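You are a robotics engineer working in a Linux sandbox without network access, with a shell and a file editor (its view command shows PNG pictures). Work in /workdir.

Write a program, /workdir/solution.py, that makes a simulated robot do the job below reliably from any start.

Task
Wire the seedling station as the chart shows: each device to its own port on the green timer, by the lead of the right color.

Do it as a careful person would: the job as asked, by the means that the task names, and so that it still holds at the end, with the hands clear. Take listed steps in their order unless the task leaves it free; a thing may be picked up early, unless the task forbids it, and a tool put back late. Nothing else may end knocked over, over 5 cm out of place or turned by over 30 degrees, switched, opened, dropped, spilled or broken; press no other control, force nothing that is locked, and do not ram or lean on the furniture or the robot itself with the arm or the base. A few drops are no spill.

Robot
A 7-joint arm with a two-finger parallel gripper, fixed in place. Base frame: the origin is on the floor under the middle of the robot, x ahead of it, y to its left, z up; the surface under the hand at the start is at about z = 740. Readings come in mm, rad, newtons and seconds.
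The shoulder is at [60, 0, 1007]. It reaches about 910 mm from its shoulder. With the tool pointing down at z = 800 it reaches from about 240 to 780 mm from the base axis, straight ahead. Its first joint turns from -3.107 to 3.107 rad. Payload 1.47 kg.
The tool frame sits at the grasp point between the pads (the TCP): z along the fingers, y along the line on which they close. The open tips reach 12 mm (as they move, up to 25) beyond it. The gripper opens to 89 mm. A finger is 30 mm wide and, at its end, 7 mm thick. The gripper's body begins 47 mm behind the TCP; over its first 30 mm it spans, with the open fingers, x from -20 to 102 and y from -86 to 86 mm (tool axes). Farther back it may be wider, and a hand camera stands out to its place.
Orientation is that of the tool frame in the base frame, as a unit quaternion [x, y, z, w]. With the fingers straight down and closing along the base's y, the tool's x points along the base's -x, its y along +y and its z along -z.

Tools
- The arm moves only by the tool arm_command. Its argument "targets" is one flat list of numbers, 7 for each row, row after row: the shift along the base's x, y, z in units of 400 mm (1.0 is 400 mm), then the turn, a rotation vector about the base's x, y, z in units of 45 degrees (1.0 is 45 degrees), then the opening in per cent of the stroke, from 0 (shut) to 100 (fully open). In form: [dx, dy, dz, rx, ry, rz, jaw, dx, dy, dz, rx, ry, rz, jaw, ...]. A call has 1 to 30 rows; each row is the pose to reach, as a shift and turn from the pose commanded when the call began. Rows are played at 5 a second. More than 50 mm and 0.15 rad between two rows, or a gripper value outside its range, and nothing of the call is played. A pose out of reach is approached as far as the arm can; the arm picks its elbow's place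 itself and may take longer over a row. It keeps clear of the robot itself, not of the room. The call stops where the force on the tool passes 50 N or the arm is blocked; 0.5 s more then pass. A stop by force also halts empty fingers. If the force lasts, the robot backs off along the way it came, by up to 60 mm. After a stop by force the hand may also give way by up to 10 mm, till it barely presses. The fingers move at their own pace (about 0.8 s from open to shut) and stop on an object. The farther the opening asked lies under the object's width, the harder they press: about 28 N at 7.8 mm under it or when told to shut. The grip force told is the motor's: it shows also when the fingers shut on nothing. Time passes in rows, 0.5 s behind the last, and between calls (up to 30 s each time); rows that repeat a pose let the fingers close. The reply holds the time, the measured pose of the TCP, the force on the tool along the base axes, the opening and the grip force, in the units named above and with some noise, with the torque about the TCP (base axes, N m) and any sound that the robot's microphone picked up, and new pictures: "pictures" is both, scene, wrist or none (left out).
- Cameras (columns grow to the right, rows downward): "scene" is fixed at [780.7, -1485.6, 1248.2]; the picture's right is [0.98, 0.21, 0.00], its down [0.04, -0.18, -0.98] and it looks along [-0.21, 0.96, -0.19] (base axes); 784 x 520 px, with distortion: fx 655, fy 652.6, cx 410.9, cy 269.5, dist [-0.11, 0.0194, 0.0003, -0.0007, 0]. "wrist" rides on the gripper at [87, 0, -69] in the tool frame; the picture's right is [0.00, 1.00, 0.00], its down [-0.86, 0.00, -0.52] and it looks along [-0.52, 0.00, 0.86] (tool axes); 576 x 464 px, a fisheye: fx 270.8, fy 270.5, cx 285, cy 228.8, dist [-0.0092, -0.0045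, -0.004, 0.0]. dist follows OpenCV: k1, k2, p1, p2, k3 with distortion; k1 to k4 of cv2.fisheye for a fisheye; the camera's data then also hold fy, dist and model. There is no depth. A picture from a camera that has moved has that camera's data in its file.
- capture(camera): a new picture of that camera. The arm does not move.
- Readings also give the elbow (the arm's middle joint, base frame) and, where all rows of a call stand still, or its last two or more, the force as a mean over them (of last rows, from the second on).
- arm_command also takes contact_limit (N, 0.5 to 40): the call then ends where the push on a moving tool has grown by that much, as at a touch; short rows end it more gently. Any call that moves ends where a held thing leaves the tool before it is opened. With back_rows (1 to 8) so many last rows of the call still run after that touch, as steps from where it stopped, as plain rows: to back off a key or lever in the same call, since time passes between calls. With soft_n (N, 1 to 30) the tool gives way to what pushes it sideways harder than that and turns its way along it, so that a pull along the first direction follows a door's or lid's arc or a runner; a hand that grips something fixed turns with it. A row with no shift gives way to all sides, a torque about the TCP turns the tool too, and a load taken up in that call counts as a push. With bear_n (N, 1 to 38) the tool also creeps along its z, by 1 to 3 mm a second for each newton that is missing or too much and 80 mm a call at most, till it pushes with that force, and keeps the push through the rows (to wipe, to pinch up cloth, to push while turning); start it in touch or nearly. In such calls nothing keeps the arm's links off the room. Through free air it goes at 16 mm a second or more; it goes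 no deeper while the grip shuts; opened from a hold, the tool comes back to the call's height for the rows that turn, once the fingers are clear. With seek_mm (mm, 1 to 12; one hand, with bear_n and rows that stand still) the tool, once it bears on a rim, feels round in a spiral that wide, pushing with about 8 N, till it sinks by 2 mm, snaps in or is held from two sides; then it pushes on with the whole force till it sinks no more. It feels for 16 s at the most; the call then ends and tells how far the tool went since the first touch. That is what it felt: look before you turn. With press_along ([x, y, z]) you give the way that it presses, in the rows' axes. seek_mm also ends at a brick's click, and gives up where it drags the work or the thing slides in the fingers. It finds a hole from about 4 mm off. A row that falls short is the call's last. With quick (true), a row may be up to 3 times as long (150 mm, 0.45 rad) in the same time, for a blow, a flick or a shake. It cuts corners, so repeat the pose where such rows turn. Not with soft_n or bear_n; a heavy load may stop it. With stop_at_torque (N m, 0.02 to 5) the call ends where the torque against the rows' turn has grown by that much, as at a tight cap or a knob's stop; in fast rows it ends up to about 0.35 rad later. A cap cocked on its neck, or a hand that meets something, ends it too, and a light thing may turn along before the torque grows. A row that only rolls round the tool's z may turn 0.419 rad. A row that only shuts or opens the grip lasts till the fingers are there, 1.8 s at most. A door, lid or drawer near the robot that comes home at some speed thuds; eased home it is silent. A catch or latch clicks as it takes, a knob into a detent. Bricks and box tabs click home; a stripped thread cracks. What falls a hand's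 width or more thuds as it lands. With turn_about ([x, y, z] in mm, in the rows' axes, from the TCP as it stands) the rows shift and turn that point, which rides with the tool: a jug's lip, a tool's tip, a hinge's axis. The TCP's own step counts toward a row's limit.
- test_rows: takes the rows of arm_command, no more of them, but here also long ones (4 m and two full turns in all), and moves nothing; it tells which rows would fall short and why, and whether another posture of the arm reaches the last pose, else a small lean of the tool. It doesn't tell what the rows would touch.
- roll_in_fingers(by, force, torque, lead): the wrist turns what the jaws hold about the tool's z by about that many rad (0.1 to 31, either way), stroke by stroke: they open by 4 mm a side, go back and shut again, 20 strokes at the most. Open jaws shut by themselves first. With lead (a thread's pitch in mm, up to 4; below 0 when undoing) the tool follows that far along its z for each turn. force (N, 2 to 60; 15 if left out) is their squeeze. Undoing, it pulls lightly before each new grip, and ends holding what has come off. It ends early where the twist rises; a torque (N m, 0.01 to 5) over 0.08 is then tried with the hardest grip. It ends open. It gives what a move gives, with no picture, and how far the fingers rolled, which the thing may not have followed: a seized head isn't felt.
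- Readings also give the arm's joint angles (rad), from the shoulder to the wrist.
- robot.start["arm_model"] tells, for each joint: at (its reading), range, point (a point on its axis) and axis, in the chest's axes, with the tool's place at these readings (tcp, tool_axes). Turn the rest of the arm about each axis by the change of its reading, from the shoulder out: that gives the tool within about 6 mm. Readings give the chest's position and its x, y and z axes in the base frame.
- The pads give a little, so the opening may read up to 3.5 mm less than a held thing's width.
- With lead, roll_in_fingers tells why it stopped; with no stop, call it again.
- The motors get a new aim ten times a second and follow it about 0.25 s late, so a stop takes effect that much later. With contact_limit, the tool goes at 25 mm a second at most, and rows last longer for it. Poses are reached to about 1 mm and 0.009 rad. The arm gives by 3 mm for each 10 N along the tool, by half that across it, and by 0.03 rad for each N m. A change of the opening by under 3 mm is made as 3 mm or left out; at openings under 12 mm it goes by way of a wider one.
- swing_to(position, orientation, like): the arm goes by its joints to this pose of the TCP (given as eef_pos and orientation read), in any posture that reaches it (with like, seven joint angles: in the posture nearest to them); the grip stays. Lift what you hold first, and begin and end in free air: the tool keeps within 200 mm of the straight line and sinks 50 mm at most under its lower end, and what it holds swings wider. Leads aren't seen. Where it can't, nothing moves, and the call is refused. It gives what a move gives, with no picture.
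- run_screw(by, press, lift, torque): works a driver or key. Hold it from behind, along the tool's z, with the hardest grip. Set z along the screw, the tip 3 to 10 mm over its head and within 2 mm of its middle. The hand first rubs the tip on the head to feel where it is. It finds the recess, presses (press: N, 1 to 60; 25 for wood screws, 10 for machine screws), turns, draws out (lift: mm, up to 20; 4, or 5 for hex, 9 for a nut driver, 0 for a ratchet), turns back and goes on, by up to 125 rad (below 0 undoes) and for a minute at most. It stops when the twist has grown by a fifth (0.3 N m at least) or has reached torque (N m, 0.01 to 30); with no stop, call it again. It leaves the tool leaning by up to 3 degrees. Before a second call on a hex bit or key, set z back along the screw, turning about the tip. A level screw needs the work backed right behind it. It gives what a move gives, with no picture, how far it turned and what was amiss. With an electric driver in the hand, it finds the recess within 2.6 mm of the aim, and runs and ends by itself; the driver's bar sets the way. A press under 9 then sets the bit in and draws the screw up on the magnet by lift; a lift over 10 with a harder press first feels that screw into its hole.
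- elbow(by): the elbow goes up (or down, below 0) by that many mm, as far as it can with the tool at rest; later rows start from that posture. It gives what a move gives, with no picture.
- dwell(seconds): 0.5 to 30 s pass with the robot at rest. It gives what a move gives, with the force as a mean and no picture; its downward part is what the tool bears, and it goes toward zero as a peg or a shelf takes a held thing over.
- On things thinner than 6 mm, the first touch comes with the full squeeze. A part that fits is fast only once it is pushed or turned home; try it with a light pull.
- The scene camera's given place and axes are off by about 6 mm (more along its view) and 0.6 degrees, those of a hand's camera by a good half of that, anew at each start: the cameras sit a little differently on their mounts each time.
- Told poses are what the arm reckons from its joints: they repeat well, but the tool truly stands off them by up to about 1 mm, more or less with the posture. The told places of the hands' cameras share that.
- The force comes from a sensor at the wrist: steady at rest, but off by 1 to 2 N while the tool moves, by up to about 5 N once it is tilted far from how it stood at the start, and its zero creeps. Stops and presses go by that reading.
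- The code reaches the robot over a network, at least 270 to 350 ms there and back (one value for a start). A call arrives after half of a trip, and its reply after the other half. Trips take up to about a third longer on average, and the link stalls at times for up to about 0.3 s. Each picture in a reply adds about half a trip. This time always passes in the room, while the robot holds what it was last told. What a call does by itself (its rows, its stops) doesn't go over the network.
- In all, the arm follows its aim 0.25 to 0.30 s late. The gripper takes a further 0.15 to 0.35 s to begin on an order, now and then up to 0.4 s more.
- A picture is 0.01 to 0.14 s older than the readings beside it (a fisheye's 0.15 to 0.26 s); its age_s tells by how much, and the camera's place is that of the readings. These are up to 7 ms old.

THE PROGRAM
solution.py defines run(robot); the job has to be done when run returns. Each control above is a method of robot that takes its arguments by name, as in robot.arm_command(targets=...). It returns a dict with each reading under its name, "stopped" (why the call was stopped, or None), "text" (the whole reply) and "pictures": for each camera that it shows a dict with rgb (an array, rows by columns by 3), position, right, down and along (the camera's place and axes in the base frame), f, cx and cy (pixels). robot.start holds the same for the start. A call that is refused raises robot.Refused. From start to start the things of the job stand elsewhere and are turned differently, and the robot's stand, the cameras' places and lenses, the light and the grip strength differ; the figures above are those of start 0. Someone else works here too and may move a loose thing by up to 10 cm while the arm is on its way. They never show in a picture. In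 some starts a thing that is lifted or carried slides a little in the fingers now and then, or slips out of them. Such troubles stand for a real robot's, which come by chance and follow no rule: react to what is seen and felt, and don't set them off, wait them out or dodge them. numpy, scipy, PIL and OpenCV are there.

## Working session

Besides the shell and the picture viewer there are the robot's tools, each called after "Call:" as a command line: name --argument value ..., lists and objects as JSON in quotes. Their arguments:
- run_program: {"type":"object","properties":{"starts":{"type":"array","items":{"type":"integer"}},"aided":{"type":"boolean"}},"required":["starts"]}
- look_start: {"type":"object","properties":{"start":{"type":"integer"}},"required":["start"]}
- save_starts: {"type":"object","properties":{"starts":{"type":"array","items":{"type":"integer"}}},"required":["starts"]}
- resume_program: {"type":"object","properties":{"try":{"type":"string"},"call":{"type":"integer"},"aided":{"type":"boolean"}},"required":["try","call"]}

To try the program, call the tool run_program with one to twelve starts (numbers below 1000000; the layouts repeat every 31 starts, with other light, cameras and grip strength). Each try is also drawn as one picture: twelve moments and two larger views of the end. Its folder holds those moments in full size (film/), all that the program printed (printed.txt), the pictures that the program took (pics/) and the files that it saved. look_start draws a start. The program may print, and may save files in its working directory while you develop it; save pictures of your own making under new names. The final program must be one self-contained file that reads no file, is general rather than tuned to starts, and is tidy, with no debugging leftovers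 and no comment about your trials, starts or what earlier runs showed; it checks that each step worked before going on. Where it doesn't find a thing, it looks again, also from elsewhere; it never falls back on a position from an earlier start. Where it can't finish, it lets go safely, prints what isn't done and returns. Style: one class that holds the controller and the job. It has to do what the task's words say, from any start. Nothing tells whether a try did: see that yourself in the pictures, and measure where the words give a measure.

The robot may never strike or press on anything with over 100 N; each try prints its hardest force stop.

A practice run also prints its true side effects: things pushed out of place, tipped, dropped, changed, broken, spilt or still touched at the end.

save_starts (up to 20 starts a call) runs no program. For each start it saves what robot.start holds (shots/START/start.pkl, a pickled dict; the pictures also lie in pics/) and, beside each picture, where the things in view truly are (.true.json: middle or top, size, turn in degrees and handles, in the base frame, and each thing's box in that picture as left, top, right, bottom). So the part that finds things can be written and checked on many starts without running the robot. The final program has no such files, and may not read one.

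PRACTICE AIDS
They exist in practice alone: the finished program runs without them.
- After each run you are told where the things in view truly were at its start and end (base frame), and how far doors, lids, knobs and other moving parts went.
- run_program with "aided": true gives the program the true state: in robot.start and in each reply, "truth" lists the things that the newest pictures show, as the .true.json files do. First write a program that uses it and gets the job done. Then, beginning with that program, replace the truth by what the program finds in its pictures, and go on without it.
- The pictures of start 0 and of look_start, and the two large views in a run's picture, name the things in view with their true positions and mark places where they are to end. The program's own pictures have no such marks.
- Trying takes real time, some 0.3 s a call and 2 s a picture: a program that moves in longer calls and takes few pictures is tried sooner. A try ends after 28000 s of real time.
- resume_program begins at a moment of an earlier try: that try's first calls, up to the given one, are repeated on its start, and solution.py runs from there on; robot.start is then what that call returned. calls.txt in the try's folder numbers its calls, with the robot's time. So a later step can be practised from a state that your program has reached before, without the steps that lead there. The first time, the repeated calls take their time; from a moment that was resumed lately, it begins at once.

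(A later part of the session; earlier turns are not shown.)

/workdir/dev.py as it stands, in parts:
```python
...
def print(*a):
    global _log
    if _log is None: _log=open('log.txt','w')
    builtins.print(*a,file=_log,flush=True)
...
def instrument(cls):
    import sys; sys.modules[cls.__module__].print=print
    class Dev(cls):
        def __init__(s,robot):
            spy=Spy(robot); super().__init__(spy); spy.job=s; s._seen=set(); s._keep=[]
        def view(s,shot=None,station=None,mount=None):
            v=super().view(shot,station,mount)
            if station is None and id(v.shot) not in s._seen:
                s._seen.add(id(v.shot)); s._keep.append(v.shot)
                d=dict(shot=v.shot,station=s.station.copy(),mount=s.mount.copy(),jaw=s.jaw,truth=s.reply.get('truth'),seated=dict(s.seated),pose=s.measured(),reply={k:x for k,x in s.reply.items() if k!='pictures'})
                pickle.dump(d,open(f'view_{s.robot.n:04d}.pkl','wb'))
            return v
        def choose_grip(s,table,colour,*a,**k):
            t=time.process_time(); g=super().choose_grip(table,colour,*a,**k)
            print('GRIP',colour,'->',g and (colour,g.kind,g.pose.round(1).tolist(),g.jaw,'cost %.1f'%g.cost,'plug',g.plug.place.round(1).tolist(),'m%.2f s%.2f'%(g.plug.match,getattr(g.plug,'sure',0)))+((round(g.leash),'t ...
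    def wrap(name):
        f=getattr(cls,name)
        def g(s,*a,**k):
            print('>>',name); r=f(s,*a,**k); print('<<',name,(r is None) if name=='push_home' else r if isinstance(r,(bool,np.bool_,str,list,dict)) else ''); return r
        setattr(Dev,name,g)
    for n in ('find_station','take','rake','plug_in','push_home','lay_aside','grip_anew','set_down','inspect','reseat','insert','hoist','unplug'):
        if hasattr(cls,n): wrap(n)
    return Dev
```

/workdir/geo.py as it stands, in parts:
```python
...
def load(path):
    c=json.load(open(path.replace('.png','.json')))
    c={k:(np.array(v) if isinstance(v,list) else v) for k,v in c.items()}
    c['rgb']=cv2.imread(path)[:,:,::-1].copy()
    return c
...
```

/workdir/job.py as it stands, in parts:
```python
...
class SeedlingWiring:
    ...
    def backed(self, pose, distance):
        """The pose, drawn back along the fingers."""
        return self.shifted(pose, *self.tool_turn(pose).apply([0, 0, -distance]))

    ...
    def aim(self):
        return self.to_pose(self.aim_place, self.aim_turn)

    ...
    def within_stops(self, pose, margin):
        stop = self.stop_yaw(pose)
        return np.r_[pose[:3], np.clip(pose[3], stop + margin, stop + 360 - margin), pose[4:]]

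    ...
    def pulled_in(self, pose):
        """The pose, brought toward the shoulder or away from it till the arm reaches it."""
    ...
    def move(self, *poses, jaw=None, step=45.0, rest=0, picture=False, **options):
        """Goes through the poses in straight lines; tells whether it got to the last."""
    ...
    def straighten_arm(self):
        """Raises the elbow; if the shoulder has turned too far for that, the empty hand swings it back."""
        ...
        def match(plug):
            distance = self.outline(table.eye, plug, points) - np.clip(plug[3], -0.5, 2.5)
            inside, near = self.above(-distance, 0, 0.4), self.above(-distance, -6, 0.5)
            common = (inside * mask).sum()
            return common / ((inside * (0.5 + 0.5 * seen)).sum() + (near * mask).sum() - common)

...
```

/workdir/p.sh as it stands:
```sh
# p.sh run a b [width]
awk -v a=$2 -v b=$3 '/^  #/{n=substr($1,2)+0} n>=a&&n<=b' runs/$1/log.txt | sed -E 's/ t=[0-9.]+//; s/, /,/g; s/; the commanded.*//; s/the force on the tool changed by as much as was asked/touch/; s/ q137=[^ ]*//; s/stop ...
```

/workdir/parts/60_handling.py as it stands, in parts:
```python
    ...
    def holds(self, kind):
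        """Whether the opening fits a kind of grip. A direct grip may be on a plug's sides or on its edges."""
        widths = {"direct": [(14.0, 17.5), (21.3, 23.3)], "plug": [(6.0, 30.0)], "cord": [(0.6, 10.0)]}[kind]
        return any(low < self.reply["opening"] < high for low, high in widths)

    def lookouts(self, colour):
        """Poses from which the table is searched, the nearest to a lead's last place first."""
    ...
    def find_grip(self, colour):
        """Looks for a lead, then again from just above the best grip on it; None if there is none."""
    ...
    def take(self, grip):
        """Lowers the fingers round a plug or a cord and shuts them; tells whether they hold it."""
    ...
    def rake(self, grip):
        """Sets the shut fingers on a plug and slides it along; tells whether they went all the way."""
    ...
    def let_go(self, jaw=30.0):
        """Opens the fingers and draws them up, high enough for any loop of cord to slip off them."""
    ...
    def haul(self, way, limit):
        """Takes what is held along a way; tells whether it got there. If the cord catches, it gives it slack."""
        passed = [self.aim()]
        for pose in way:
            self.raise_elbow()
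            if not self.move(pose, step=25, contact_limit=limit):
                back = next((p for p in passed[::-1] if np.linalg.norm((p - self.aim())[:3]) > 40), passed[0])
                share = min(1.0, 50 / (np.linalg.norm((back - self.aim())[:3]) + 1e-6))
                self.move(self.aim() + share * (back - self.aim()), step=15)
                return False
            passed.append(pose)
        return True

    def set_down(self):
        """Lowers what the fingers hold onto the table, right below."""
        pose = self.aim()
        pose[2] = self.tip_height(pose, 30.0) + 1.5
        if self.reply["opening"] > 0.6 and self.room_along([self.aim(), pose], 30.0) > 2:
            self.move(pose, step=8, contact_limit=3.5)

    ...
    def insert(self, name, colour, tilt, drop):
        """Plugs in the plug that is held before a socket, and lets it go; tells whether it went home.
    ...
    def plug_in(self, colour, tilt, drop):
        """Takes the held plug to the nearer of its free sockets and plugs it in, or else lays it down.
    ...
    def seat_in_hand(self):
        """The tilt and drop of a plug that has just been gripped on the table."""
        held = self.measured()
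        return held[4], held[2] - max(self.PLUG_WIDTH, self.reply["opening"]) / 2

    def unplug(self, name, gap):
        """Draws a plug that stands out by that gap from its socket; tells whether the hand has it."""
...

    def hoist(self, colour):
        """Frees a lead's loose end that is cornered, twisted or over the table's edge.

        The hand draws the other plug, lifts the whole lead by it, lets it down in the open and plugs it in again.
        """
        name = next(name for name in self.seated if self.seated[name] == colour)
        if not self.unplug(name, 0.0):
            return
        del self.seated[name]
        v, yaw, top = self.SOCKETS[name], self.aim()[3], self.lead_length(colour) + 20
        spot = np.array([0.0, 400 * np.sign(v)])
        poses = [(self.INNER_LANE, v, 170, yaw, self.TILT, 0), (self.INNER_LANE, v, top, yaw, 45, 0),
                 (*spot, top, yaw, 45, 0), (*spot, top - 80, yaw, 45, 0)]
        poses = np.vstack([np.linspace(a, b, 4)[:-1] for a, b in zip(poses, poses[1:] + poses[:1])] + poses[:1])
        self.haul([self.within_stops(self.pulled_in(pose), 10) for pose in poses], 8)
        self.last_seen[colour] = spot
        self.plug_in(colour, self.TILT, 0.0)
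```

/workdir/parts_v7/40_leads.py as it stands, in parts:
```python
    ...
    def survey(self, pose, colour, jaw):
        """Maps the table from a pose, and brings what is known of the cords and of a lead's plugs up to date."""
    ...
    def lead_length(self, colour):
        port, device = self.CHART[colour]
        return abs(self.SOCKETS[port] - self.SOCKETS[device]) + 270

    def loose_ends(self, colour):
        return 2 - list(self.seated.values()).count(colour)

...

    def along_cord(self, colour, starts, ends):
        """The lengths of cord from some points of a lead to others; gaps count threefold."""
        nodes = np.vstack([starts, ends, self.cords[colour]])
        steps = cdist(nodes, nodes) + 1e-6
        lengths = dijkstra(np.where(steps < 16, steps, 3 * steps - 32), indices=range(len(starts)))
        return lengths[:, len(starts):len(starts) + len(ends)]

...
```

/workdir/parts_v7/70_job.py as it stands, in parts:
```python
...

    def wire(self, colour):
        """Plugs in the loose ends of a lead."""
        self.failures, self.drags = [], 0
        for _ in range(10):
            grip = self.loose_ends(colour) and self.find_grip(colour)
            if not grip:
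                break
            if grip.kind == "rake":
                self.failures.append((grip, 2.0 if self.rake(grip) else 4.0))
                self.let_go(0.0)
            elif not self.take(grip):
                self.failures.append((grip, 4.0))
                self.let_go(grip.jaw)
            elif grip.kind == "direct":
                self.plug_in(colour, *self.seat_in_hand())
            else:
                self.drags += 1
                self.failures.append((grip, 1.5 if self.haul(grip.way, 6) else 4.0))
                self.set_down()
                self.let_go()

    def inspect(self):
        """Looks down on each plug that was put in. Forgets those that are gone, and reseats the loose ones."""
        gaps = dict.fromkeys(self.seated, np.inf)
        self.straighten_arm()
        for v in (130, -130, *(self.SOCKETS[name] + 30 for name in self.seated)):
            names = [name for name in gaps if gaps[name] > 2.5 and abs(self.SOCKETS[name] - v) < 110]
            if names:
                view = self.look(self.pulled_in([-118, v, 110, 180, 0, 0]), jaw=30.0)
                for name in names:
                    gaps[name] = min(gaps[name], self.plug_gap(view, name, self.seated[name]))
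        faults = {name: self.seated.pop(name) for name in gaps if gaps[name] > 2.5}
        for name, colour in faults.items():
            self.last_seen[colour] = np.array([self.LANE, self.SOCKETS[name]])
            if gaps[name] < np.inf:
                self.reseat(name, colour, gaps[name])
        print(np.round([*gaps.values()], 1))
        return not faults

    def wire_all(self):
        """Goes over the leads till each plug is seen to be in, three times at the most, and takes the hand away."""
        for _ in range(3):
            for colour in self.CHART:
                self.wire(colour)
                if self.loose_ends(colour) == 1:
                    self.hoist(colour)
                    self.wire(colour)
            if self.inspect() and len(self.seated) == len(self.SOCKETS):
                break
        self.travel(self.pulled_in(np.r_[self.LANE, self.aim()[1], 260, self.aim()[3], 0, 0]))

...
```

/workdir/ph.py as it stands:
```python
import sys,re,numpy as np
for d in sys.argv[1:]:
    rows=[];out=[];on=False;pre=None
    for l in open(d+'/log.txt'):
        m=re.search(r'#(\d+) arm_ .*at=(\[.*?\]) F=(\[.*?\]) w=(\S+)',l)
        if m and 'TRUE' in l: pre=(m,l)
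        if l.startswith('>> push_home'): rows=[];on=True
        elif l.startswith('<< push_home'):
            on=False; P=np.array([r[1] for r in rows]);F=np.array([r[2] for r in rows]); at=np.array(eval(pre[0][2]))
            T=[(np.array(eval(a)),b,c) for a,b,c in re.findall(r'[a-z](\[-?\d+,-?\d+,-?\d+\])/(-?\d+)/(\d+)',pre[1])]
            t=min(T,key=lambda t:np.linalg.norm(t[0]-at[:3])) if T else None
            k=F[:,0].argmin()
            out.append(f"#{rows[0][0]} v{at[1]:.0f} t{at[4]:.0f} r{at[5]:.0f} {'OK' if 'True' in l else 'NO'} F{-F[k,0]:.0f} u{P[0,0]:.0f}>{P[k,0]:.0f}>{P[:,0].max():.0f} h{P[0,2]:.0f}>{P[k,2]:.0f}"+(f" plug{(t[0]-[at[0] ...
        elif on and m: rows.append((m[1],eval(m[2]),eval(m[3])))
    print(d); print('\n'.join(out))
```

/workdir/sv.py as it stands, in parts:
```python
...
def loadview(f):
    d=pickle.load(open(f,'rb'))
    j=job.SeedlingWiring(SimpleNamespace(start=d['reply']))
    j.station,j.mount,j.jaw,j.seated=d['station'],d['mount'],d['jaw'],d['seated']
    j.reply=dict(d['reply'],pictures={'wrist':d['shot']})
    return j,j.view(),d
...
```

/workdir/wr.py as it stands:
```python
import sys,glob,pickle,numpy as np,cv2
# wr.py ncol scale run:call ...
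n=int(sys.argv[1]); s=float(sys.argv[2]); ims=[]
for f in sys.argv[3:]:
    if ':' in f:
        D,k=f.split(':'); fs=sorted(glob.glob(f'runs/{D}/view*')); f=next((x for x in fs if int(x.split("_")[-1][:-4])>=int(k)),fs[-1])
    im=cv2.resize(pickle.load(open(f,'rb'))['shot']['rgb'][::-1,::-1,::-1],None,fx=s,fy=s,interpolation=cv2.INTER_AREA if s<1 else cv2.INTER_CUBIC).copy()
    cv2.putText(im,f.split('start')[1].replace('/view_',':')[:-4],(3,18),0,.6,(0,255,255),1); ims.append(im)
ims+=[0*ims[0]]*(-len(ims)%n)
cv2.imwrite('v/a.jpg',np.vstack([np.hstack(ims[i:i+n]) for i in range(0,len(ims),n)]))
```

```bash
cd /workdir && python - <<'EOF'
p='parts/40_leads.py'; s=open(p).read()
s=s.replace('''    def along_cord(self''','''    def crossers(self, colour):
        """The other leads that lie across a lead, where both are wholly loose."""
        def reaches_into(guest, host):
            near = host[cdist(host, guest).min(1, initial=np.inf) < 80].astype(np.float32)
            return len(near) > 2 and 2 <= sum(cv2.pointPolygonTest(cv2.convexHull(near), point, True) > 3
                                              for point in guest.tolist())

        loose = {name: self.cords[name] for name in self.CHART if self.loose_ends(name) == 2}
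        own = loose.pop(colour, np.zeros((0, 2)))
        return [name for name, cord in loose.items() if reaches_into(own, cord) and reaches_into(cord, own)]

    def along_cord(self''')
open(p,'w').write(s)

p='parts/60_handling.py'; s=open(p).read()
a=s.index('    def hoist(self')
s=s[:a]+'''    def free_loose_end(self, colour):
        """Where a lead's loose end is cornered, caught or over the table's edge, hoists it by the other end."""
        name = next(name for name in self.seated if self.seated[name] == colour)
        if self.unplug(name, 0.0):
            del self.seated[name]
            self.hoist(colour)
            self.plug_in(colour, self.TILT, 0.0)

'''
s=s.replace('''    def set_down(self):''','''    def hoist(self, colour):
        """Lifts a whole lead by the held plug, so that it comes free of all else, and lets it down in the open."""
        start, top = self.backed(self.aim(), 100), self.lead_length(colour) + 20
        v, yaw = 440 * np.sign(start[1]), 360.0 * round(start[3] / 360)
        stops = [start, (*start[:2], top, yaw, 45, 0), (30, v, top, yaw, 45, 0), (30, v, top - 80, yaw, 45, 0),
                 (self.LANE, 0.9 * v, 100, yaw, start[4], 0)]
        way = np.vstack([start, *(np.linspace(a, b, 4)[1:] for a, b in zip(stops, stops[1:]))])
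        self.haul([self.within_stops(self.pulled_in(pose), 10) for pose in way], 8)
        self.last_seen[colour] = np.array([30.0, v])

    def set_down(self):''')
s=s.replace('''            if not self.move(pose, step=25, contact_limit=limit):
''','''            arrived = self.move(pose, step=25, contact_limit=limit)
            if not arrived and "left the tool" in self.reply["text"] and self.holds("direct"):
                arrived = self.move(pose, step=25, contact_limit=limit)
            if not arrived:
''')
open(p,'w').write(s)

p='parts/70_job.py'; s=open(p).read()
a=s.index('    def wire(self'); b=s.index('    def inspect(')
s=s[:a]+'''    def plug_ends(self, colour):
        """Gets the loose ends of a lead into the open and plugs them in, till that has failed too often."""
        self.failures, self.drags, misses = [], 0, 0
        for _ in range(10):
            grip = misses < 2 and self.loose_ends(colour) and self.find_grip(colour)
            if not grip:
                break
            if grip.kind == "rake":
                self.failures.append((grip, 2.0 if self.rake(grip) else 4.0))
                self.let_go(0.0)
            elif not self.take(grip):
                self.failures.append((grip, 4.0))
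                self.let_go(grip.jaw)
            elif grip.kind == "direct":
                tilt, drop = self.seat_in_hand()
                if self.crossers(colour):
                    self.hoist(colour)
                misses = 0 if self.plug_in(colour, tilt, drop) else misses + 1
            else:
                self.drags += 1
                self.failures.append((grip, 1.5 if self.haul(grip.way, 6) else 4.0))
                self.set_down()
                self.let_go()

    def wire(self, colour):
        """Plugs in a lead. A shorter one that lies across it comes first, as it would else be towed along."""
        if self.loose_ends(colour) == 2:
            self.plugs = []
            self.straighten_arm()
            self.survey(next(self.lookouts(colour)), colour, self.STROKE)
            for other in self.crossers(colour):
                if self.lead_length(other) < self.lead_length(colour) - 50:
                    self.wire(other)
        for last_try in (False, False, True):
            self.plug_ends(colour)
            if self.loose_ends(colour) != 1 or last_try:
                break
            self.free_loose_end(colour)

'''+s[b:]
s=s.replace('''                if self.loose_ends(colour) == 1:
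                    self.hoist(colour)
                    self.wire(colour)
''','')
open(p,'w').write(s)
p='dev.py'; s=open(p).read()
s=s.replace("'hoist','unplug')","'hoist','unplug','free_loose_end')")
open(p,'w').write(s)
EOF
sh build.sh; python - <<'EOF'
import sys; sys.path.insert(0,'/workdir')
from sv import loadview
import numpy as np
for f in ['runs/024_start66/view_0087.pkl','runs/024_start47/view_0089.pkl']:
    j,v,d=loadview(f); j.look=lambda *a,**k:v; j.seated={}
    j.survey(None,'red',89); print(j.crossers('red'),j.crossers('blue'),j.crossers('white'))
EOF
sh an.sh runs/024_start{38,69,78,40}| cut -c1-230 | head -50
```

```text
['blue'] ['red'] []
[] [] []

024_start38 
  #142 x2 (red,direct,[-93,-250,13,5,15,0],32,c1.1p[-87,-249,5],m0.85 s0.21)  plug_in=True [#173  [-116,191,275,52,0,0]F[0,0,0] w26.7 OOR MAST's body]
  #180 x3 (blue,direct,[-149,-134,9,281,15,0],32,c16.3p[-147,-140,281],m0.85 s0.23)  plug_in=True [#233 unplug [-45,-156,39,0,14,-11]F[-0,0,0] w15.9 heard: pop] unplug=True plug_in=True hoist=
  #301 x27 (white,direct,[118,446,9,-1,15,0],32,c0.1p[124,446,-1],m0.86 s0.26)  plug_in=True inspect=True [#396 unplug [-44,-157,40,-0,15,0]F[-0,0,-0] w15.9 heard: pop] unplug=True plug_in=True hoist=
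  #456 x15 (bluep[-32,-347,5,417,0,0],26,c5.5p[-32,-347,237],m0.85 s0.39,0,to,[-100,-375,58]) 
  #470 x2 (blue,direct,[-84,-349,8,229,10,0],32,c2.9p[-88,-354,229],m0.80 s0.24)  push_home=False
  STALL [-24.1   0.4   7.1   2.4] push_home=False
  STALL [-25.8  -0.1   3.1  -2.4] push_home=False
  STALL [-24.    0.4   5.7   1.7] push_home=False
  STALL [-25.    0.3   5.7  -3.4] push_home=False [#572 insert [-37,-25,39,-0,10,-6]F[-0,0,-0] w15.9 heard: pop]
  STALL [-22.4  -0.4   8.2   3.7] push_home=False
  STALL [-21.9   0.8   8.4  -4.6] insert=False lay_aside=True grip_anew=True [#639 insert [-37,-17,121,-3,7,-5]F[-1,-0,-2] w26.7 stopped in row 8: touch] plug_in=True inspect=True (+0 looks, #646) moves=2
024_start69 
  #124 x2 (red,direct,[-91,-253,13,3,15,0],32,c1.1p[-85,-253,3],m0.85 s0.20)  plug_in=True [#157  [-115,190,275,52,-0,-0]F[-0,-0,-0] w26.8 OOR MAST's body]
  #206 x9 (blue,cord,[-168,4,4,352,0,0],22,c8.1p[-216,16,166],m0.00 s0.00,68,to,[-100,-200,297])  [#213  [-159,-15,30,-13,0,0]F[0,3,-0] w3.6 stopped in row 2: touch]
  #235 x11 (blue,cord,[-126,-28,4,303,0,0],22,c11.2p[-216,11,162],m0.00 s0.00,118,to,[-75,-300,253])  [#241  [-115,-85,29,-67,-0,-0]F[0,3,-0] w4.8 stopped in row 3: touch] [#269 unplug [-45,-157,40,-0,15,-11]F[-0,-0,-0] w16.1 hear
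  #361 x46 (white,direct,[122,446,9,-1,15,0],32,c0.2p[128,446,-1],m0.87 s0.22)  plug_in=True inspect=True [#482 unplug [-45,-157,40,0,14,0]F[-0,-0,-0] w16.3 heard: pop] unplug=True plug_in=True hoist=
  #530 x34 (bluep[-27,-333,6,411,6,0],26,c5.6p[-27,-333,231],m0.84 s0.37,0,to,[-100,-375,51])  inspect=True (+0 looks, #583) moves=4
024_start78 
  #96 x2 (red,rake,[132,-300,16,493,0,-45],0,c13.2p[113,-317,333],m0.81 s0.39,0,to,[81,-349,493])  rake=True
  #105 x2 (red,rake,[85,-353,16,490,0,-45],0,c8.2p[69,-366,310],m0.82 s0.37,0,to,[32,-398,490])  rake=True
  #115 x2 (red,direct,[9,-402,9,273,15,0],32,c20.0p[9,-408,273],m0.85 s0.25)  plug_in=True [#171 unplug [-36,-71,93,0,15,-6]F[0,-0,-0] w29.7 OOR joint 7 at its end (1 is at the shoulder)] unplug=False hoist=
  #198 x30 (blue,cord,[56,-427,4,4,0,0],22,c8.0p[170,-423,3],m0.86 s0.18,115,to,[0,-425,3])  inspect=True [#384 unplug [-45,-78,39,0,15,-5]F[1,-1,-0] w15.9 heard: pop] unplug=True push_home=False
  STALL [-30.3  -0.4  -0.   -7.9] plug_in=True hoist=
  #441 x14 (redp[-14,-380,5,397,0,0],26,c4.8p[-14,-380,217],m0.79 s0.37,0,to,[-25,-425,38])  inspect=True (+0 looks, #495) moves=6
024_start40 
  #109 x2 (red,rake,[118,-317,15,333,0,30],0,c9.2p[107,-339,-6],m0.85 s0.22,0,to,[87,-380,334])  rake=True
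  #118 x2 (red,rake,[89,-390,16,309,0,45],0,c8.2p[72,-403,309],m0.83 s0.23,0,to,[35,-434,309])  rake=True
  #128 x2 (red,direct,[4,-426,11,259,10,0],32,c5.4p[2,-432,259],m0.81 s0.25)  push_home=False
  STALL [-27.5  -0.5  -0.1   7.3] plug_in=True
  #175 x4 (red,direct,[-92,-70,13,299,15,0],32,c3.4p[-89,-75,299],m0.75 s0.09)  take=False
  #182 x2 (redp[-89,-77,9,328,0,0],38,c7.1p[-89,-77,303],m0.75 s0.28,0,to,[-100,-125,328])  [#188  [-97,-117,30,-31,-0,0]F[1,3,0] w15.9 stopped in row 2: touch]
  #195 x2 (red,direct,[-96,-74,13,322,15,0],32,c2.2p[-91,-78,322],m0.76 s0.12)  push_home=False
  STALL [-27.9   2.4   3.4   3.4] plug_in=True
  #263 x2 (blue,direct,[-50,-428,9,296,15,0],32,c0.3p[-47,-433,296],m0.84 s0.20)  push_home=False
  STALL [-26.   -1.4   5.   -2.1] plug_in=True inspect=True (+0 looks, #407) moves=5
```

```bash
cd /workdir && python ph.py runs/024_start38 | tail -8; sh p.sh 024_start38 484 505 100; for c in 258 420; do sh p.sh 024_start38 $((c-5)) $((c+8)) 400 | grep TRUE | sed 's/at=.*TRUE.* b\[\(.*\) b\[\([^ ]*\).*/b[\1 b[\2/' | head -1; done;  sh p.sh 024_start69 285 300 400 | grep TRUE | sed 's/at=.*TRUE.* b\[\(.*\) b\[\([^ ]*\).*/b[\1 b[\2/' | head -1; python wr.py 3 0.7 024_start38:484 024_start38:600 024_start38:645  024_start38:275 024_start69:315 024_start69:330
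```

```text
#437 v-157 t15 r0 OK F30 u-29>-22>-22 h40>41 plug[5,0,38]/-0/91
#490 v-26 t10 r-6 NO F35 u-31>-24>-24 h40>41 plug[7,0,40]/-179/90
#506 v-27 t18 r-4 NO F35 u-29>-26>-26 h36>36 plug[6,1,37]/-116/98
#521 v-26 t10 r-6 NO F33 u-30>-24>-24 h41>41 plug[7,0,41]/169/89
#537 v-26 t18 r-4 NO F38 u-30>-25>-25 h36>37 plug[6,0,37]/-121/97
#553 v-26 t10 r-6 NO F38 u-30>-23>-22 h41>41 plug[6,0,41]/163/88
#574 v-26 t18 r-4 NO F40 u-30>-22>-21 h36>37 plug[5,0,37]/-116/97
#628 v-26 t10 r-6 OK F15 u-30>-23>-23 h40>40 plug[6,0,41]/-178/90
#484 at=[-51.7,-22.7,69.8,0.2,10.0,-5.9] F=[0.2,-0.5,-0.5] w=15.9  
#485 elbo at=[-52.0,-22.6,69.7,0.1,9.8,-6.0] F=[-0.1,-0.6,-0.4] w=15.9  out of reach,approached as f
#486 at=[-52.0,-22.6,69.7,0.1,9.8,-6.0] F=[-0.1,-0.6,-0.4] w=15.9  
#487 elbo at=[-52.0,-22.6,69.7,0.1,9.8,-6.0] F=[-0.1,-0.6,-0.2] w=15.9  out of reach,approached as f
#488 at=[-47.4,-26.4,39.8,0.0,10.3,-5.7] F=[-0.2,0.1,-0.3] w=15.9  
>> insert
#489 at=[-40.9,-25.7,39.8,-0.4,10.1,-6.2] F=[-0.2,0.4,-0.3] w=15.9 PIC TRUE r[-15,-77,40]/-0/90 r[-1
>> push_home
#490 at=[-30.8,-25.4,40.3,0.2,9.7,-5.9] F=[0.5,1.6,-0.3] w=15.9  stopped in row 7: touch
#491 at=[-31.2,-25.5,40.3,0.2,9.7,-5.9] F=[0.2,2.2,-0.2] w=15.9  
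#492 at=[-29.9,-25.4,40.3,0.1,9.6,-6.1] F=[-2.4,1.3,-1.4] w=15.9  
#493 at=[-28.7,-25.4,40.1,-0.0,9.9,-5.8] F=[-5.1,0.7,-0.6] w=15.9  
#494 at=[-28.1,-25.4,40.2,-0.0,9.7,-5.9] F=[-7.4,1.2,-0.4] w=15.9  
#495 at=[-26.8,-25.2,40.5,-0.1,9.6,-6.1] F=[-10.9,0.8,1.8] w=15.9  
#496 at=[-26.2,-25.3,40.4,0.2,9.6,-5.9] F=[-13.5,0.3,1.6] w=15.9  
#497 at=[-25.8,-25.1,40.3,-0.2,9.7,-6.0] F=[-16.7,0.6,0.2] w=15.9  
#498 at=[-25.4,-25.1,40.4,-0.2,9.5,-6.0] F=[-18.8,0.9,-0.1] w=15.9  
#499 at=[-24.6,-25.2,40.1,0.0,9.9,-6.1] F=[-23.1,0.9,1.5] w=15.9  
#500 at=[-24.2,-25.1,40.4,-0.0,9.6,-6.0] F=[-26.2,0.8,0.5] w=15.9  
#501 at=[-24.0,-25.2,40.3,-0.0,9.8,-6.2] F=[-29.3,0.3,1.6] w=15.9  
#502 at=[-24.1,-25.2,40.6,0.0,9.2,-6.1] F=[-34.8,0.5,1.5] w=15.9  
#503 at=[-24.2,-25.3,40.2,0.0,10.0,-6.0] F=[-0.4,0.9,-2.9] w=15.9  
<< push_home False
#504 at=[-40.0,-25.6,41.3,-0.0,10.2,-6.1] F=[0.0,0.1,-0.3] w=15.9  
STALL [-24.1   0.4   7.1   2.4]
#505 at=[-40.9,-26.7,35.7,-0.2,18.0,-3.8] F=[0.0,0.3,-0.3] w=15.9 PIC TRUE r[-15,-77,40]/-0/90 r[-17
>> push_home
#263 b[-36,-157,41]/-0/90 b[70,-306,23]/60/30
#299 b[-38,-157,40]/-0/93 b[72,-304,30]/42/31
```

View /workdir/v/a.jpg

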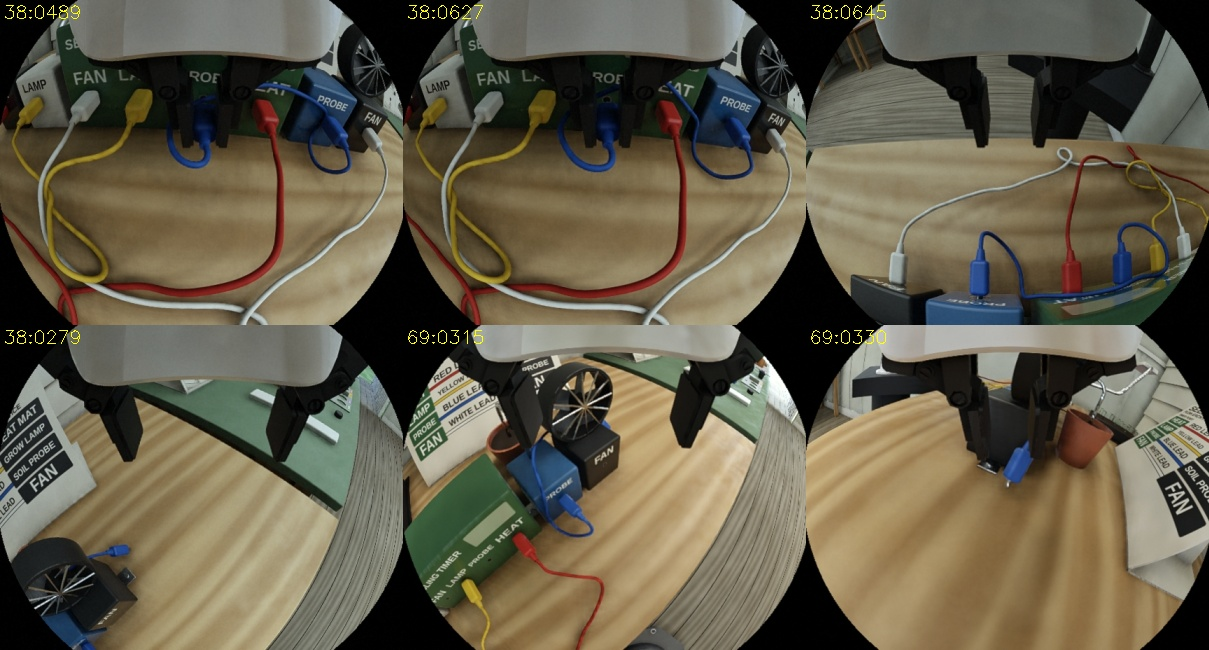

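```bash
cd /workdir && cat > depth.py <<'EOF'
import sys,glob,pickle,numpy as np,re
import job
from scipy.spatial.transform import Rotation
S=job.SeedlingWiring.SOCKETS
for D in sys.argv[1:]:
    fs=sorted(glob.glob(D+'/view*')); last={}
    for f in fs[-6:]:
        d=pickle.load(open(f,'rb')); x,y,yaw=d['station']; fr=Rotation.from_euler('z',yaw,degrees=True)
        for t in d['truth'] or []:
            if t['name'].endswith('plug'):
                p=fr.inv().apply(np.array(t['centre'])-[x,y,740])
                for n in S:
                    if abs(p[1]-S[n])<8 and p[0]>-35 and p[2]>30: last[n]=p[0]
    L=open(D+'/log.txt').read(); g=re.findall(r'\n(\[[-\d\. inf]*\])\n',L)
    u=np.array([last.get(n,np.nan) for n in S]); v=np.array([*S.values()])
    print(D[5:],' '.join(f'{x:.1f}' for x in u),'pops',L.count('pop'),'unpl',L.count('>> unplug'),g[-1] if g else '')
EOF
python depth.py runs/024* runs/020*
```

```text
024_start38 -16.5 -15.1 -15.8 -15.8 -16.6 -15.2 -18.7 -15.9 pops 3 unpl 2 [-1.2 -1.5 -1.2 -0.1 -0.7 -1.6  1.7 -1. ]
024_start40 -17.2 -16.4 -16.2 -16.1 -16.0 -16.6 -16.4 -14.9 pops 0 unpl 0 [-1.3  0.6 -0.9  0.3  0.3 -2.  -0.1 -1.7]
024_start41 -14.5 -14.7 -16.9 -14.9 -15.6 -15.0 -15.8 -15.9 pops 0 unpl 0 [-0.4 -1.3 -1.4 -1.7 -0.3 -0.9  1.3 -0.9]
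024_start47 nan -15.4 -17.5 -16.8 -15.3 -15.3 -16.0 -16.6 pops 3 unpl 3 [ 0.1  0.5 -0.5 -1.5  1.6  0.4 -0.5]
024_start66 -16.2 -16.2 -15.5 -15.5 nan -16.2 nan -16.9 pops 0 unpl 0 [-0.2 -0.6 -0.6 -0.6 -1.3 -0.3]
024_start69 -16.4 -16.4 -15.8 -16.5 -17.2 -16.5 -19.4 -16.6 pops 2 unpl 2 [ 0.5  0.6  0.1  0.3 -0.3  0.   0.9  0.6]
024_start70 -14.5 -15.5 -15.9 -15.4 -15.6 -15.1 -16.9 -17.2 pops 0 unpl 0 [-1.3 -2.5 -0.8 -2.1  0.1 -1.5 -0.9 -0.5]
024_start71 -16.7 -15.9 -17.2 -16.4 -15.6 -16.3 -16.8 -16.0 pops 0 unpl 0 [-1.   0.1 -0.8  0.8 -0.3 -1.9  1.4 -1.5]
024_start72 -14.3 -14.4 -14.5 -14.6 -15.4 -14.7 -16.2 -15.7 pops 0 unpl 0 [-0.5 -1.3 -1.1 -1.1  0.6 -1.4 -1.2 -0.7]
024_start74 -17.1 -16.6 -17.4 -18.2 -18.3 -17.0 -17.1 -17.3 pops 0 unpl 0 [ 0.3  1.  -0.6 -0.3  0.3  0.2  0.6 -0.1]
024_start78 -16.3 -17.0 -16.3 -16.3 -19.2 -19.2 -16.3 -15.6 pops 1 unpl 2 [ 1.1  0.9  0.2 -4.  -0.  -0.7  1.8  0.4]
024_start90 -16.6 -16.5 -16.4 -15.4 -16.3 -15.3 -17.2 -16.1 pops 0 unpl 0 [ 1.  -0.6 -0.7  0.3 -0.1 -0.8  0.4 -0.6]
020_start30 -16.1 -15.5 -15.7 -16.5 -15.9 -16.8 -15.5 -15.7 pops 0 unpl 0 [ 0.6  0.3  1.1  0.8  0.4 -0.7 -0.2 -0.4]
020_start35 -16.1 -16.1 -16.1 -16.8 -16.1 -15.4 -15.4 -16.1 pops 0 unpl 0 [-0.4 -0.  -1.3 -0.6 -1.6 -1.4  0.  -1.3]
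020_start37 -16.6 -17.5 -16.2 -17.0 -16.4 -16.5 -17.4 -17.5 pops 0 unpl 0 [ 0.1  0.1 -0.3  0.1  1.1 -0.7 -0.2 -0.1]
020_start38 -16.1 -16.2 -14.8 -15.5 nan -14.9 -15.6 -15.0 pops 0 unpl 0 [-0.1 -2.3 -1.4  0.1 -1.  -1.5 -2.3]
020_start39 -16.9 -17.5 -16.8 -16.7 -16.7 -16.7 -16.6 -16.6 pops 0 unpl 0 [ 1.5  0.8 -0.2  0.9  1.1 -0.6  1.2 -0. ]
020_start40 nan -15.6 -16.2 -15.4 -16.0 -15.9 -16.5 -15.7 pops 0 unpl 0 [-1.3 -0.7 -1.3 -0.4 -2.3 -0.5 -1.9]
020_start41 -15.6 -15.0 -16.5 -15.9 nan -15.3 -16.1 -16.2 pops 0 unpl 0 [-0.4 -0.8 -1.2 -1.9 -0.2  0.6 -1.6]
020_start43 -14.8 -15.1 -15.3 -16.1 -15.5 -15.7 -15.9 -16.8 pops 0 unpl 0 [-0.5 -1.  -0.8 -0.8 -0.9 -1.6 -0.3 -1.1]
020_start47 nan -16.7 -16.7 -17.4 -17.4 -16.0 -16.7 -15.9 pops 0 unpl 0 [ 2.1  2.2  0.5  0.6  1.3  2.  -0.1]
020_start57 -14.5 -13.4 -14.4 -14.6 -14.0 -14.9 -15.2 -16.2 pops 0 unpl 0 [ 2.1 -2.  -1.7 -1.8 -1.6 -3.1 -3.4 -1.9]
020_start59 -16.0 -17.1 -17.1 -17.2 -16.2 -17.2 -17.3 -16.4 pops 0 unpl 0 [ 0.3 -0.7  0.6 -0.2  0.5 -1.1  0.7 -0.6]
020_start60 -15.2 -15.3 -16.1 -15.5 -15.6 -15.7 -16.5 -15.9 pops 0 unpl 0 [-0.1  0.1 -0.5 -0.1 -0.4 -0.8  0.6 -0.9]
```

```bash
cd /workdir && python ph.py runs/024_start78 runs/024_start69; python - <<'EOF'
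import re
for D,keys in (('024_start78',('b[-1','r[-1','b[-2','r[-2')),('024_start69',('b[-1','b[-2')),('024_start38',('b[-1','b[-2'))):
    last=None; print(D)
    for l in open(f'/workdir/runs/{D}/log.txt'):
        if 'TRUE' in l:
            t=[x.rsplit('/',2)[0] for x in l.split('TRUE')[1].split() if x.startswith(keys) and re.match(r'.\[-\d\d,.*,(39|40|41|42)\]',x)]
            k=[x.split(',')[0] for x in t]
            if k!=last and t: print(' ',l.split()[0],*t)
            last=k
EOF
ls runs/024_start78/view* | tail -3;  ls runs/024_start69/view* | tail -2
```

```text
runs/024_start78
#28 v157 t15 r-0 OK F19 u-32>-28>-25 h42>42 plug[8,1,40]/-0/90
#79 v26 t15 r6 OK F21 u-32>-27>-23 h42>42 plug[7,0,39]/-0/90
#136 v-78 t15 r-6 OK F13 u-31>-22>-22 h41>41 plug[6,0,41]/-0/90
#229 v-157 t15 r0 OK F13 u-30>-25>-23 h42>42 plug[7,-1,40]/-0/90
#266 v-26 t15 r-2 OK F32 u-30>-22>-22 h42>42 plug[6,-1,40]/-0/94
#312 v77 t15 r0 OK F20 u-30>-25>-20 h42>42 plug[4,1,39]/-0/90
#345 v-237 t15 r-14 OK F20 u-27>-23>-19 h42>42 plug[3,0,40]/-1/90
#412 v-79 t15 r-6 NO F17 u-30>-30>-30 h39>40 plug[5,0,39]/-0/84
#421 v-78 t23 r-4 OK F31 u-30>-23>-23 h40>40 plug[6,0,43]/-0/92
#478 v237 t15 r0 OK F17 u-32>-28>-24 h42>43 plug[8,0,39]/144/90
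runs/024_start69
#28 v157 t15 r0 OK F20 u-34>-28>-24 h42>42 plug[9,0,39]/-0/90
#69 v27 t15 r2 OK F18 u-31>-28>-24 h41>41 plug[7,0,39]/-0/95
#111 v-77 t15 r-0 OK F14 u-32>-27>-24 h45>45 plug[8,0,40]/-0/90
#143 v235 t15 r14 OK F24 u-32>-27>-23 h45>46 plug[7,1,40]/-0/90
#179 v-157 t15 r-14 OK F11 u-30>-26>-25 h42>42 plug[7,-1,40]/-0/90
#300 v-157 t15 r-12 OK F12 u-28>-19>-19 h40>40 plug[3,0,40]/-0/93
#381 v78 t14 r0 OK F19 u-27>-22>-18 h42>42 plug[2,0,40]/-0/90
#415 v-235 t15 r-18 OK F13 u-31>-26>-23 h42>42 plug[5,0,40]/-0/90
#513 v-157 t15 r-0 OK F30 u-27>-22>-22 h40>41 plug[4,0,37]/-0/93
#564 v-26 t15 r-6 OK F22 u-30>-20>-20 h42>43 plug[6,0,40]/178/90
024_start78
  #151 r[-16,-78,40]
  #242 r[-16,-78,40] b[-16,-156,40]
  #283 r[-16,-78,40] b[-16,-156,40] b[-17,-24,41]
  #411 b[-16,-156,40] b[-18,-24,40]
  #439 r[-19,-77,41] b[-16,-156,40] b[-18,-24,40]
  #477 r[-19,-77,41] b[-16,-156,40] b[-19,-25,40]
  #493 r[-16,237,40] r[-19,-77,41] b[-16,-156,40] b[-19,-25,40]
024_start69
  #193 b[-17,-156,40]
  #314 b[-16,-157,39]
  #529 b[-19,-158,39]
  #581 b[-19,-158,40] b[-17,-26,41]
024_start38
  #210 b[-15,-156,40]
  #279 b[-15,-156,40]
  #455 b[-18,-158,40]
  #536 b[-19,-157,40]
  #644 b[-19,-156,40] b[-17,-25,41]
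runs/024_start78/view_0477.pkl
runs/024_start78/view_0493.pkl
runs/024_start78/view_0494.pkl
runs/024_start69/view_0581.pkl
runs/024_start69/view_0582.pkl
```

```bash
cd /workdir && sh p.sh 024_start69 513 528 120 | cut -c1-110; sh p.sh 024_start78 421 437 120| cut -c1-110; sh p.sh 024_start78 272 281 120| cut -c1-110; python wr.py 3 0.7 024_start69:512 024_start78:420 024_start78:265 024_start69:582 024_start78:494 024_start38:436
```

```text
#513 at=[-26.6,-157.3,40.1,0.6,15.1,0.0] F=[1.8,-0.0,-1.3] w=16.1  stopped in row 7: touch
#514 at=[-26.6,-157.3,40.1,0.6,15.1,0.0] F=[2.2,0.2,-1.5] w=16.1  
#515 at=[-26.6,-157.0,40.1,0.1,15.0,0.1] F=[-3.1,0.6,1.0] w=16.1  
#516 at=[-26.4,-157.0,40.3,-0.0,14.8,0.2] F=[-6.3,0.9,1.3] w=16.1  
#517 at=[-25.5,-157.0,40.7,-0.3,14.7,0.1] F=[-8.6,1.4,1.1] w=16.1  
#518 at=[-24.8,-156.9,40.6,-0.4,14.4,0.0] F=[-11.0,0.9,1.0] w=16.1  
#519 at=[-24.6,-157.0,40.5,-0.2,14.8,0.1] F=[-13.0,0.5,0.1] w=16.1  
#520 at=[-23.6,-157.1,40.5,-0.0,14.7,0.1] F=[-17.5,0.2,1.2] w=16.1  
#521 at=[-23.2,-157.2,40.5,-0.0,14.7,0.1] F=[-21.4,0.7,1.6] w=16.1  
#522 at=[-23.1,-157.0,40.7,-0.1,14.4,0.3] F=[-22.3,-0.1,-0.5] w=16.1  
#523 at=[-22.5,-157.1,40.7,0.0,14.7,-0.2] F=[-26.9,0.7,1.3] w=16.1  
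#524 at=[-21.8,-157.2,40.7,0.0,14.9,0.0] F=[-29.9,1.1,1.2] w=16.1  heard: snap
#525 at=[-23.1,-157.1,40.7,-0.0,14.9,0.2] F=[-1.0,0.2,-1.6] w=16.1  
<< push_home True
#526 at=[-22.7,-157.1,41.0,-0.1,15.2,-0.1] F=[-0.9,0.1,-0.7] w=26.8  
#527 at=[-74.7,-156.7,234.0,-0.4,-0.1,0.0] F=[-0.2,-0.2,0.1] w=26.8  
<< insert True
<< plug_in True
<< hoist 
#528 at=[-3.0,-416.6,189.6,-21.8,0.3,0.2] F=[-0.2,-0.1,0.4] w=26.8  
#421 at=[-30.1,-77.4,40.3,0.2,22.8,-3.9] F=[0.6,-0.4,-2.9] w=15.9  stopped in row 7: touch
#422 at=[-30.5,-77.2,40.5,-0.0,22.6,-3.8] F=[0.5,-0.9,-3.8] w=15.9  
#423 at=[-28.8,-77.4,40.5,-0.0,22.7,-4.0] F=[-3.1,-0.9,-3.8] w=15.9  
#424 at=[-27.4,-77.1,40.2,-0.1,23.1,-4.1] F=[-5.9,-1.4,-1.0] w=15.9  
#425 at=[-26.4,-77.2,40.3,-0.1,22.8,-4.1] F=[-8.6,-1.1,-0.4] w=15.9  
#426 at=[-26.0,-77.3,40.4,-0.2,22.7,-4.0] F=[-11.6,-0.5,1.1] w=15.9  
#427 at=[-25.0,-77.5,40.3,0.1,22.9,-3.9] F=[-14.6,-2.0,0.9] w=15.9  
#428 at=[-24.1,-77.4,40.5,-0.1,22.4,-3.9] F=[-17.8,-1.2,1.9] w=15.9  
#429 at=[-23.7,-77.4,40.4,0.2,22.4,-3.9] F=[-21.9,-0.8,2.4] w=15.9  
#430 at=[-23.6,-77.2,40.6,-0.2,22.3,-3.9] F=[-22.8,-1.2,0.2] w=15.9  
#431 at=[-23.2,-77.2,40.5,-0.2,22.4,-4.1] F=[-28.2,-0.7,2.8] w=15.9  
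#432 at=[-22.6,-77.4,40.5,0.2,22.6,-4.1] F=[-30.9,-1.1,1.7] w=15.9  heard: snap
#433 at=[-23.5,-77.2,40.3,-0.2,23.0,-4.0] F=[-2.4,-1.0,-5.1] w=15.9  
<< push_home True
#434 at=[-23.7,-77.2,40.4,-0.3,22.8,-4.1] F=[-0.1,-1.1,-0.6] w=26.7  
#435 at=[-99.2,-64.8,226.8,-20.8,0.7,-0.0] F=[0.6,-1.1,-0.4] w=26.7  
<< insert True
<< plug_in True
<< hoist 
#436 at=[-119.9,-64.6,279.3,-36.4,-0.1,0.4] F=[0.5,-0.8,-0.4] w=26.7  
#437 swin at=[-120.3,-64.7,279.0,-36.4,0.1,0.3] F=[0.6,-0.9,-0.1] w=26.7  
#272 at=[-27.0,-25.6,42.0,0.1,14.9,-2.0] F=[-13.4,-1.9,-0.3] w=15.9  
#273 at=[-26.4,-25.5,42.2,0.1,14.6,-2.0] F=[-18.2,-1.2,1.7] w=15.9  
#274 at=[-25.9,-25.6,42.3,-0.1,14.5,-2.0] F=[-22.2,-1.2,2.1] w=15.9  
#275 at=[-25.8,-25.2,42.0,-0.1,14.5,-2.3] F=[-25.0,-1.4,0.5] w=15.9  
#276 at=[-24.2,-25.5,42.3,0.1,14.6,-1.8] F=[-25.9,-1.7,0.8] w=15.9  
#277 at=[-23.4,-25.5,42.2,0.2,14.9,-2.2] F=[-29.4,-1.3,1.2] w=15.9  
#278 at=[-22.4,-25.4,42.2,-0.2,14.7,-1.7] F=[-31.7,-1.9,0.9] w=15.9  heard: snap
#279 at=[-22.4,-25.6,42.1,0.2,14.9,-2.0] F=[-3.0,-0.7,-1.4] w=15.9  
<< push_home True
#280 at=[-22.0,-25.8,43.2,0.1,15.4,-2.2] F=[-1.0,-1.0,-0.4] w=26.7  
#281 at=[-74.3,-18.3,232.4,-14.6,-0.1,0.1] F=[0.1,-1.3,-0.1] w=26.7  
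<< insert True
<< plug_in True
```

View /workdir/v/a.jpg

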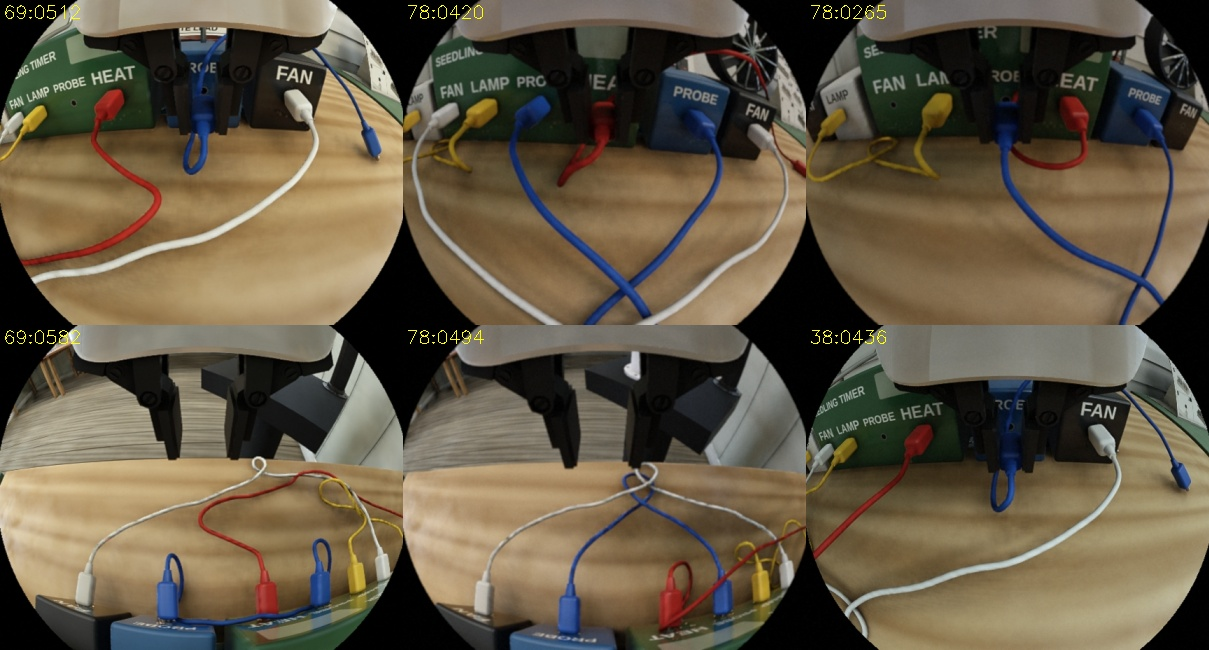

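```bash
cd /workdir && cat > t14.py <<'EOF'
import sys,re,glob,numpy as np
res=[]
for d in sorted(glob.glob('runs/01[0-9]_*')+glob.glob('runs/02*')):
    try: L=open(d+'/log.txt').read().split('\n')
    except: continue
    on=False
    for l in L:
        m=re.search(r'#(\d+) arm_ .*at=(\[.*?\]) F=(\[.*?\]) w=(\S+)',l)
        if m and not on: pre=eval(m[3])
        if l.startswith('>> push_home'): rows=[];on=True
        elif l.startswith('<< push_home'):
            on=False; R=np.array(rows); k=np.flatnonzero(R[:,3])
            if len(k) and k[0]>1:
                k=k[0]; res.append((round(R[k,0]-R[k-1,0],1),round(R[k,1]-R[k-1,1]),round(R[k,1]),round(R[k,0]-R[1,0],1),d[5:],int(R[k,2])))
        elif on and m: rows.append((eval(m[2])[0],pre[0]-eval(m[3])[0],int(m[1]),'snap' in l))
res.sort(); print(len(res)); print(*res[:22],sep='\n'); print(np.percentile([r[0] for r in res],[10,25,50,75,90]))
EOF
python t14.py | sed 's/np.float64//g' | cut -c1-100
```

```text
481
((-0.7), -33, 3, (7.9), '024_start38', 571)
((0.3), 1, 30, (7.3), '024_start38', 449)
((0.3), 2, 36, (8.6), '011_start19', 427)
((0.4), 5, 21, (10.3), '024_start69', 574)
((0.6), 3, 31, (7.9), '024_start78', 432)
((0.7), 3, 30, (4.8), '024_start69', 524)
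((0.9), 1, 23, (4.8), '024_start41', 313)
((1.0), 2, 32, (9.0), '024_start78', 278)
((1.2), 0, 10, (5.4), '024_start69', 186)
((1.2), 0, 10, (7.8), '014_start26', 94)
((1.3), 2, 10, (8.4), '015_start18', 107)
((1.4), 0, 8, (8.8), '020_start39', 271)
((1.4), 0, 12, (8.9), '020_start39', 39)
((1.4), 0, 17, (8.6), '015_start23', 109)
((1.5), 3, 17, (8.3), '015_start9', 143)
((1.5), 4, 24, (8.5), '012_start16', 174)
((1.6), -1, 12, (8.8), '020_start57', 268)
((1.6), 0, 11, (7.7), '024_start71', 78)
((1.6), 0, 12, (9.2), '015_start23', 276)
((1.6), 0, 14, (8.1), '014_start4', 262)
((1.6), 1, 10, (9.1), '012_start20', 59)
((1.6), 1, 12, (8.9), '020_start60', 224)
[1.9 2.7 3.6 4.1 4.3]
```

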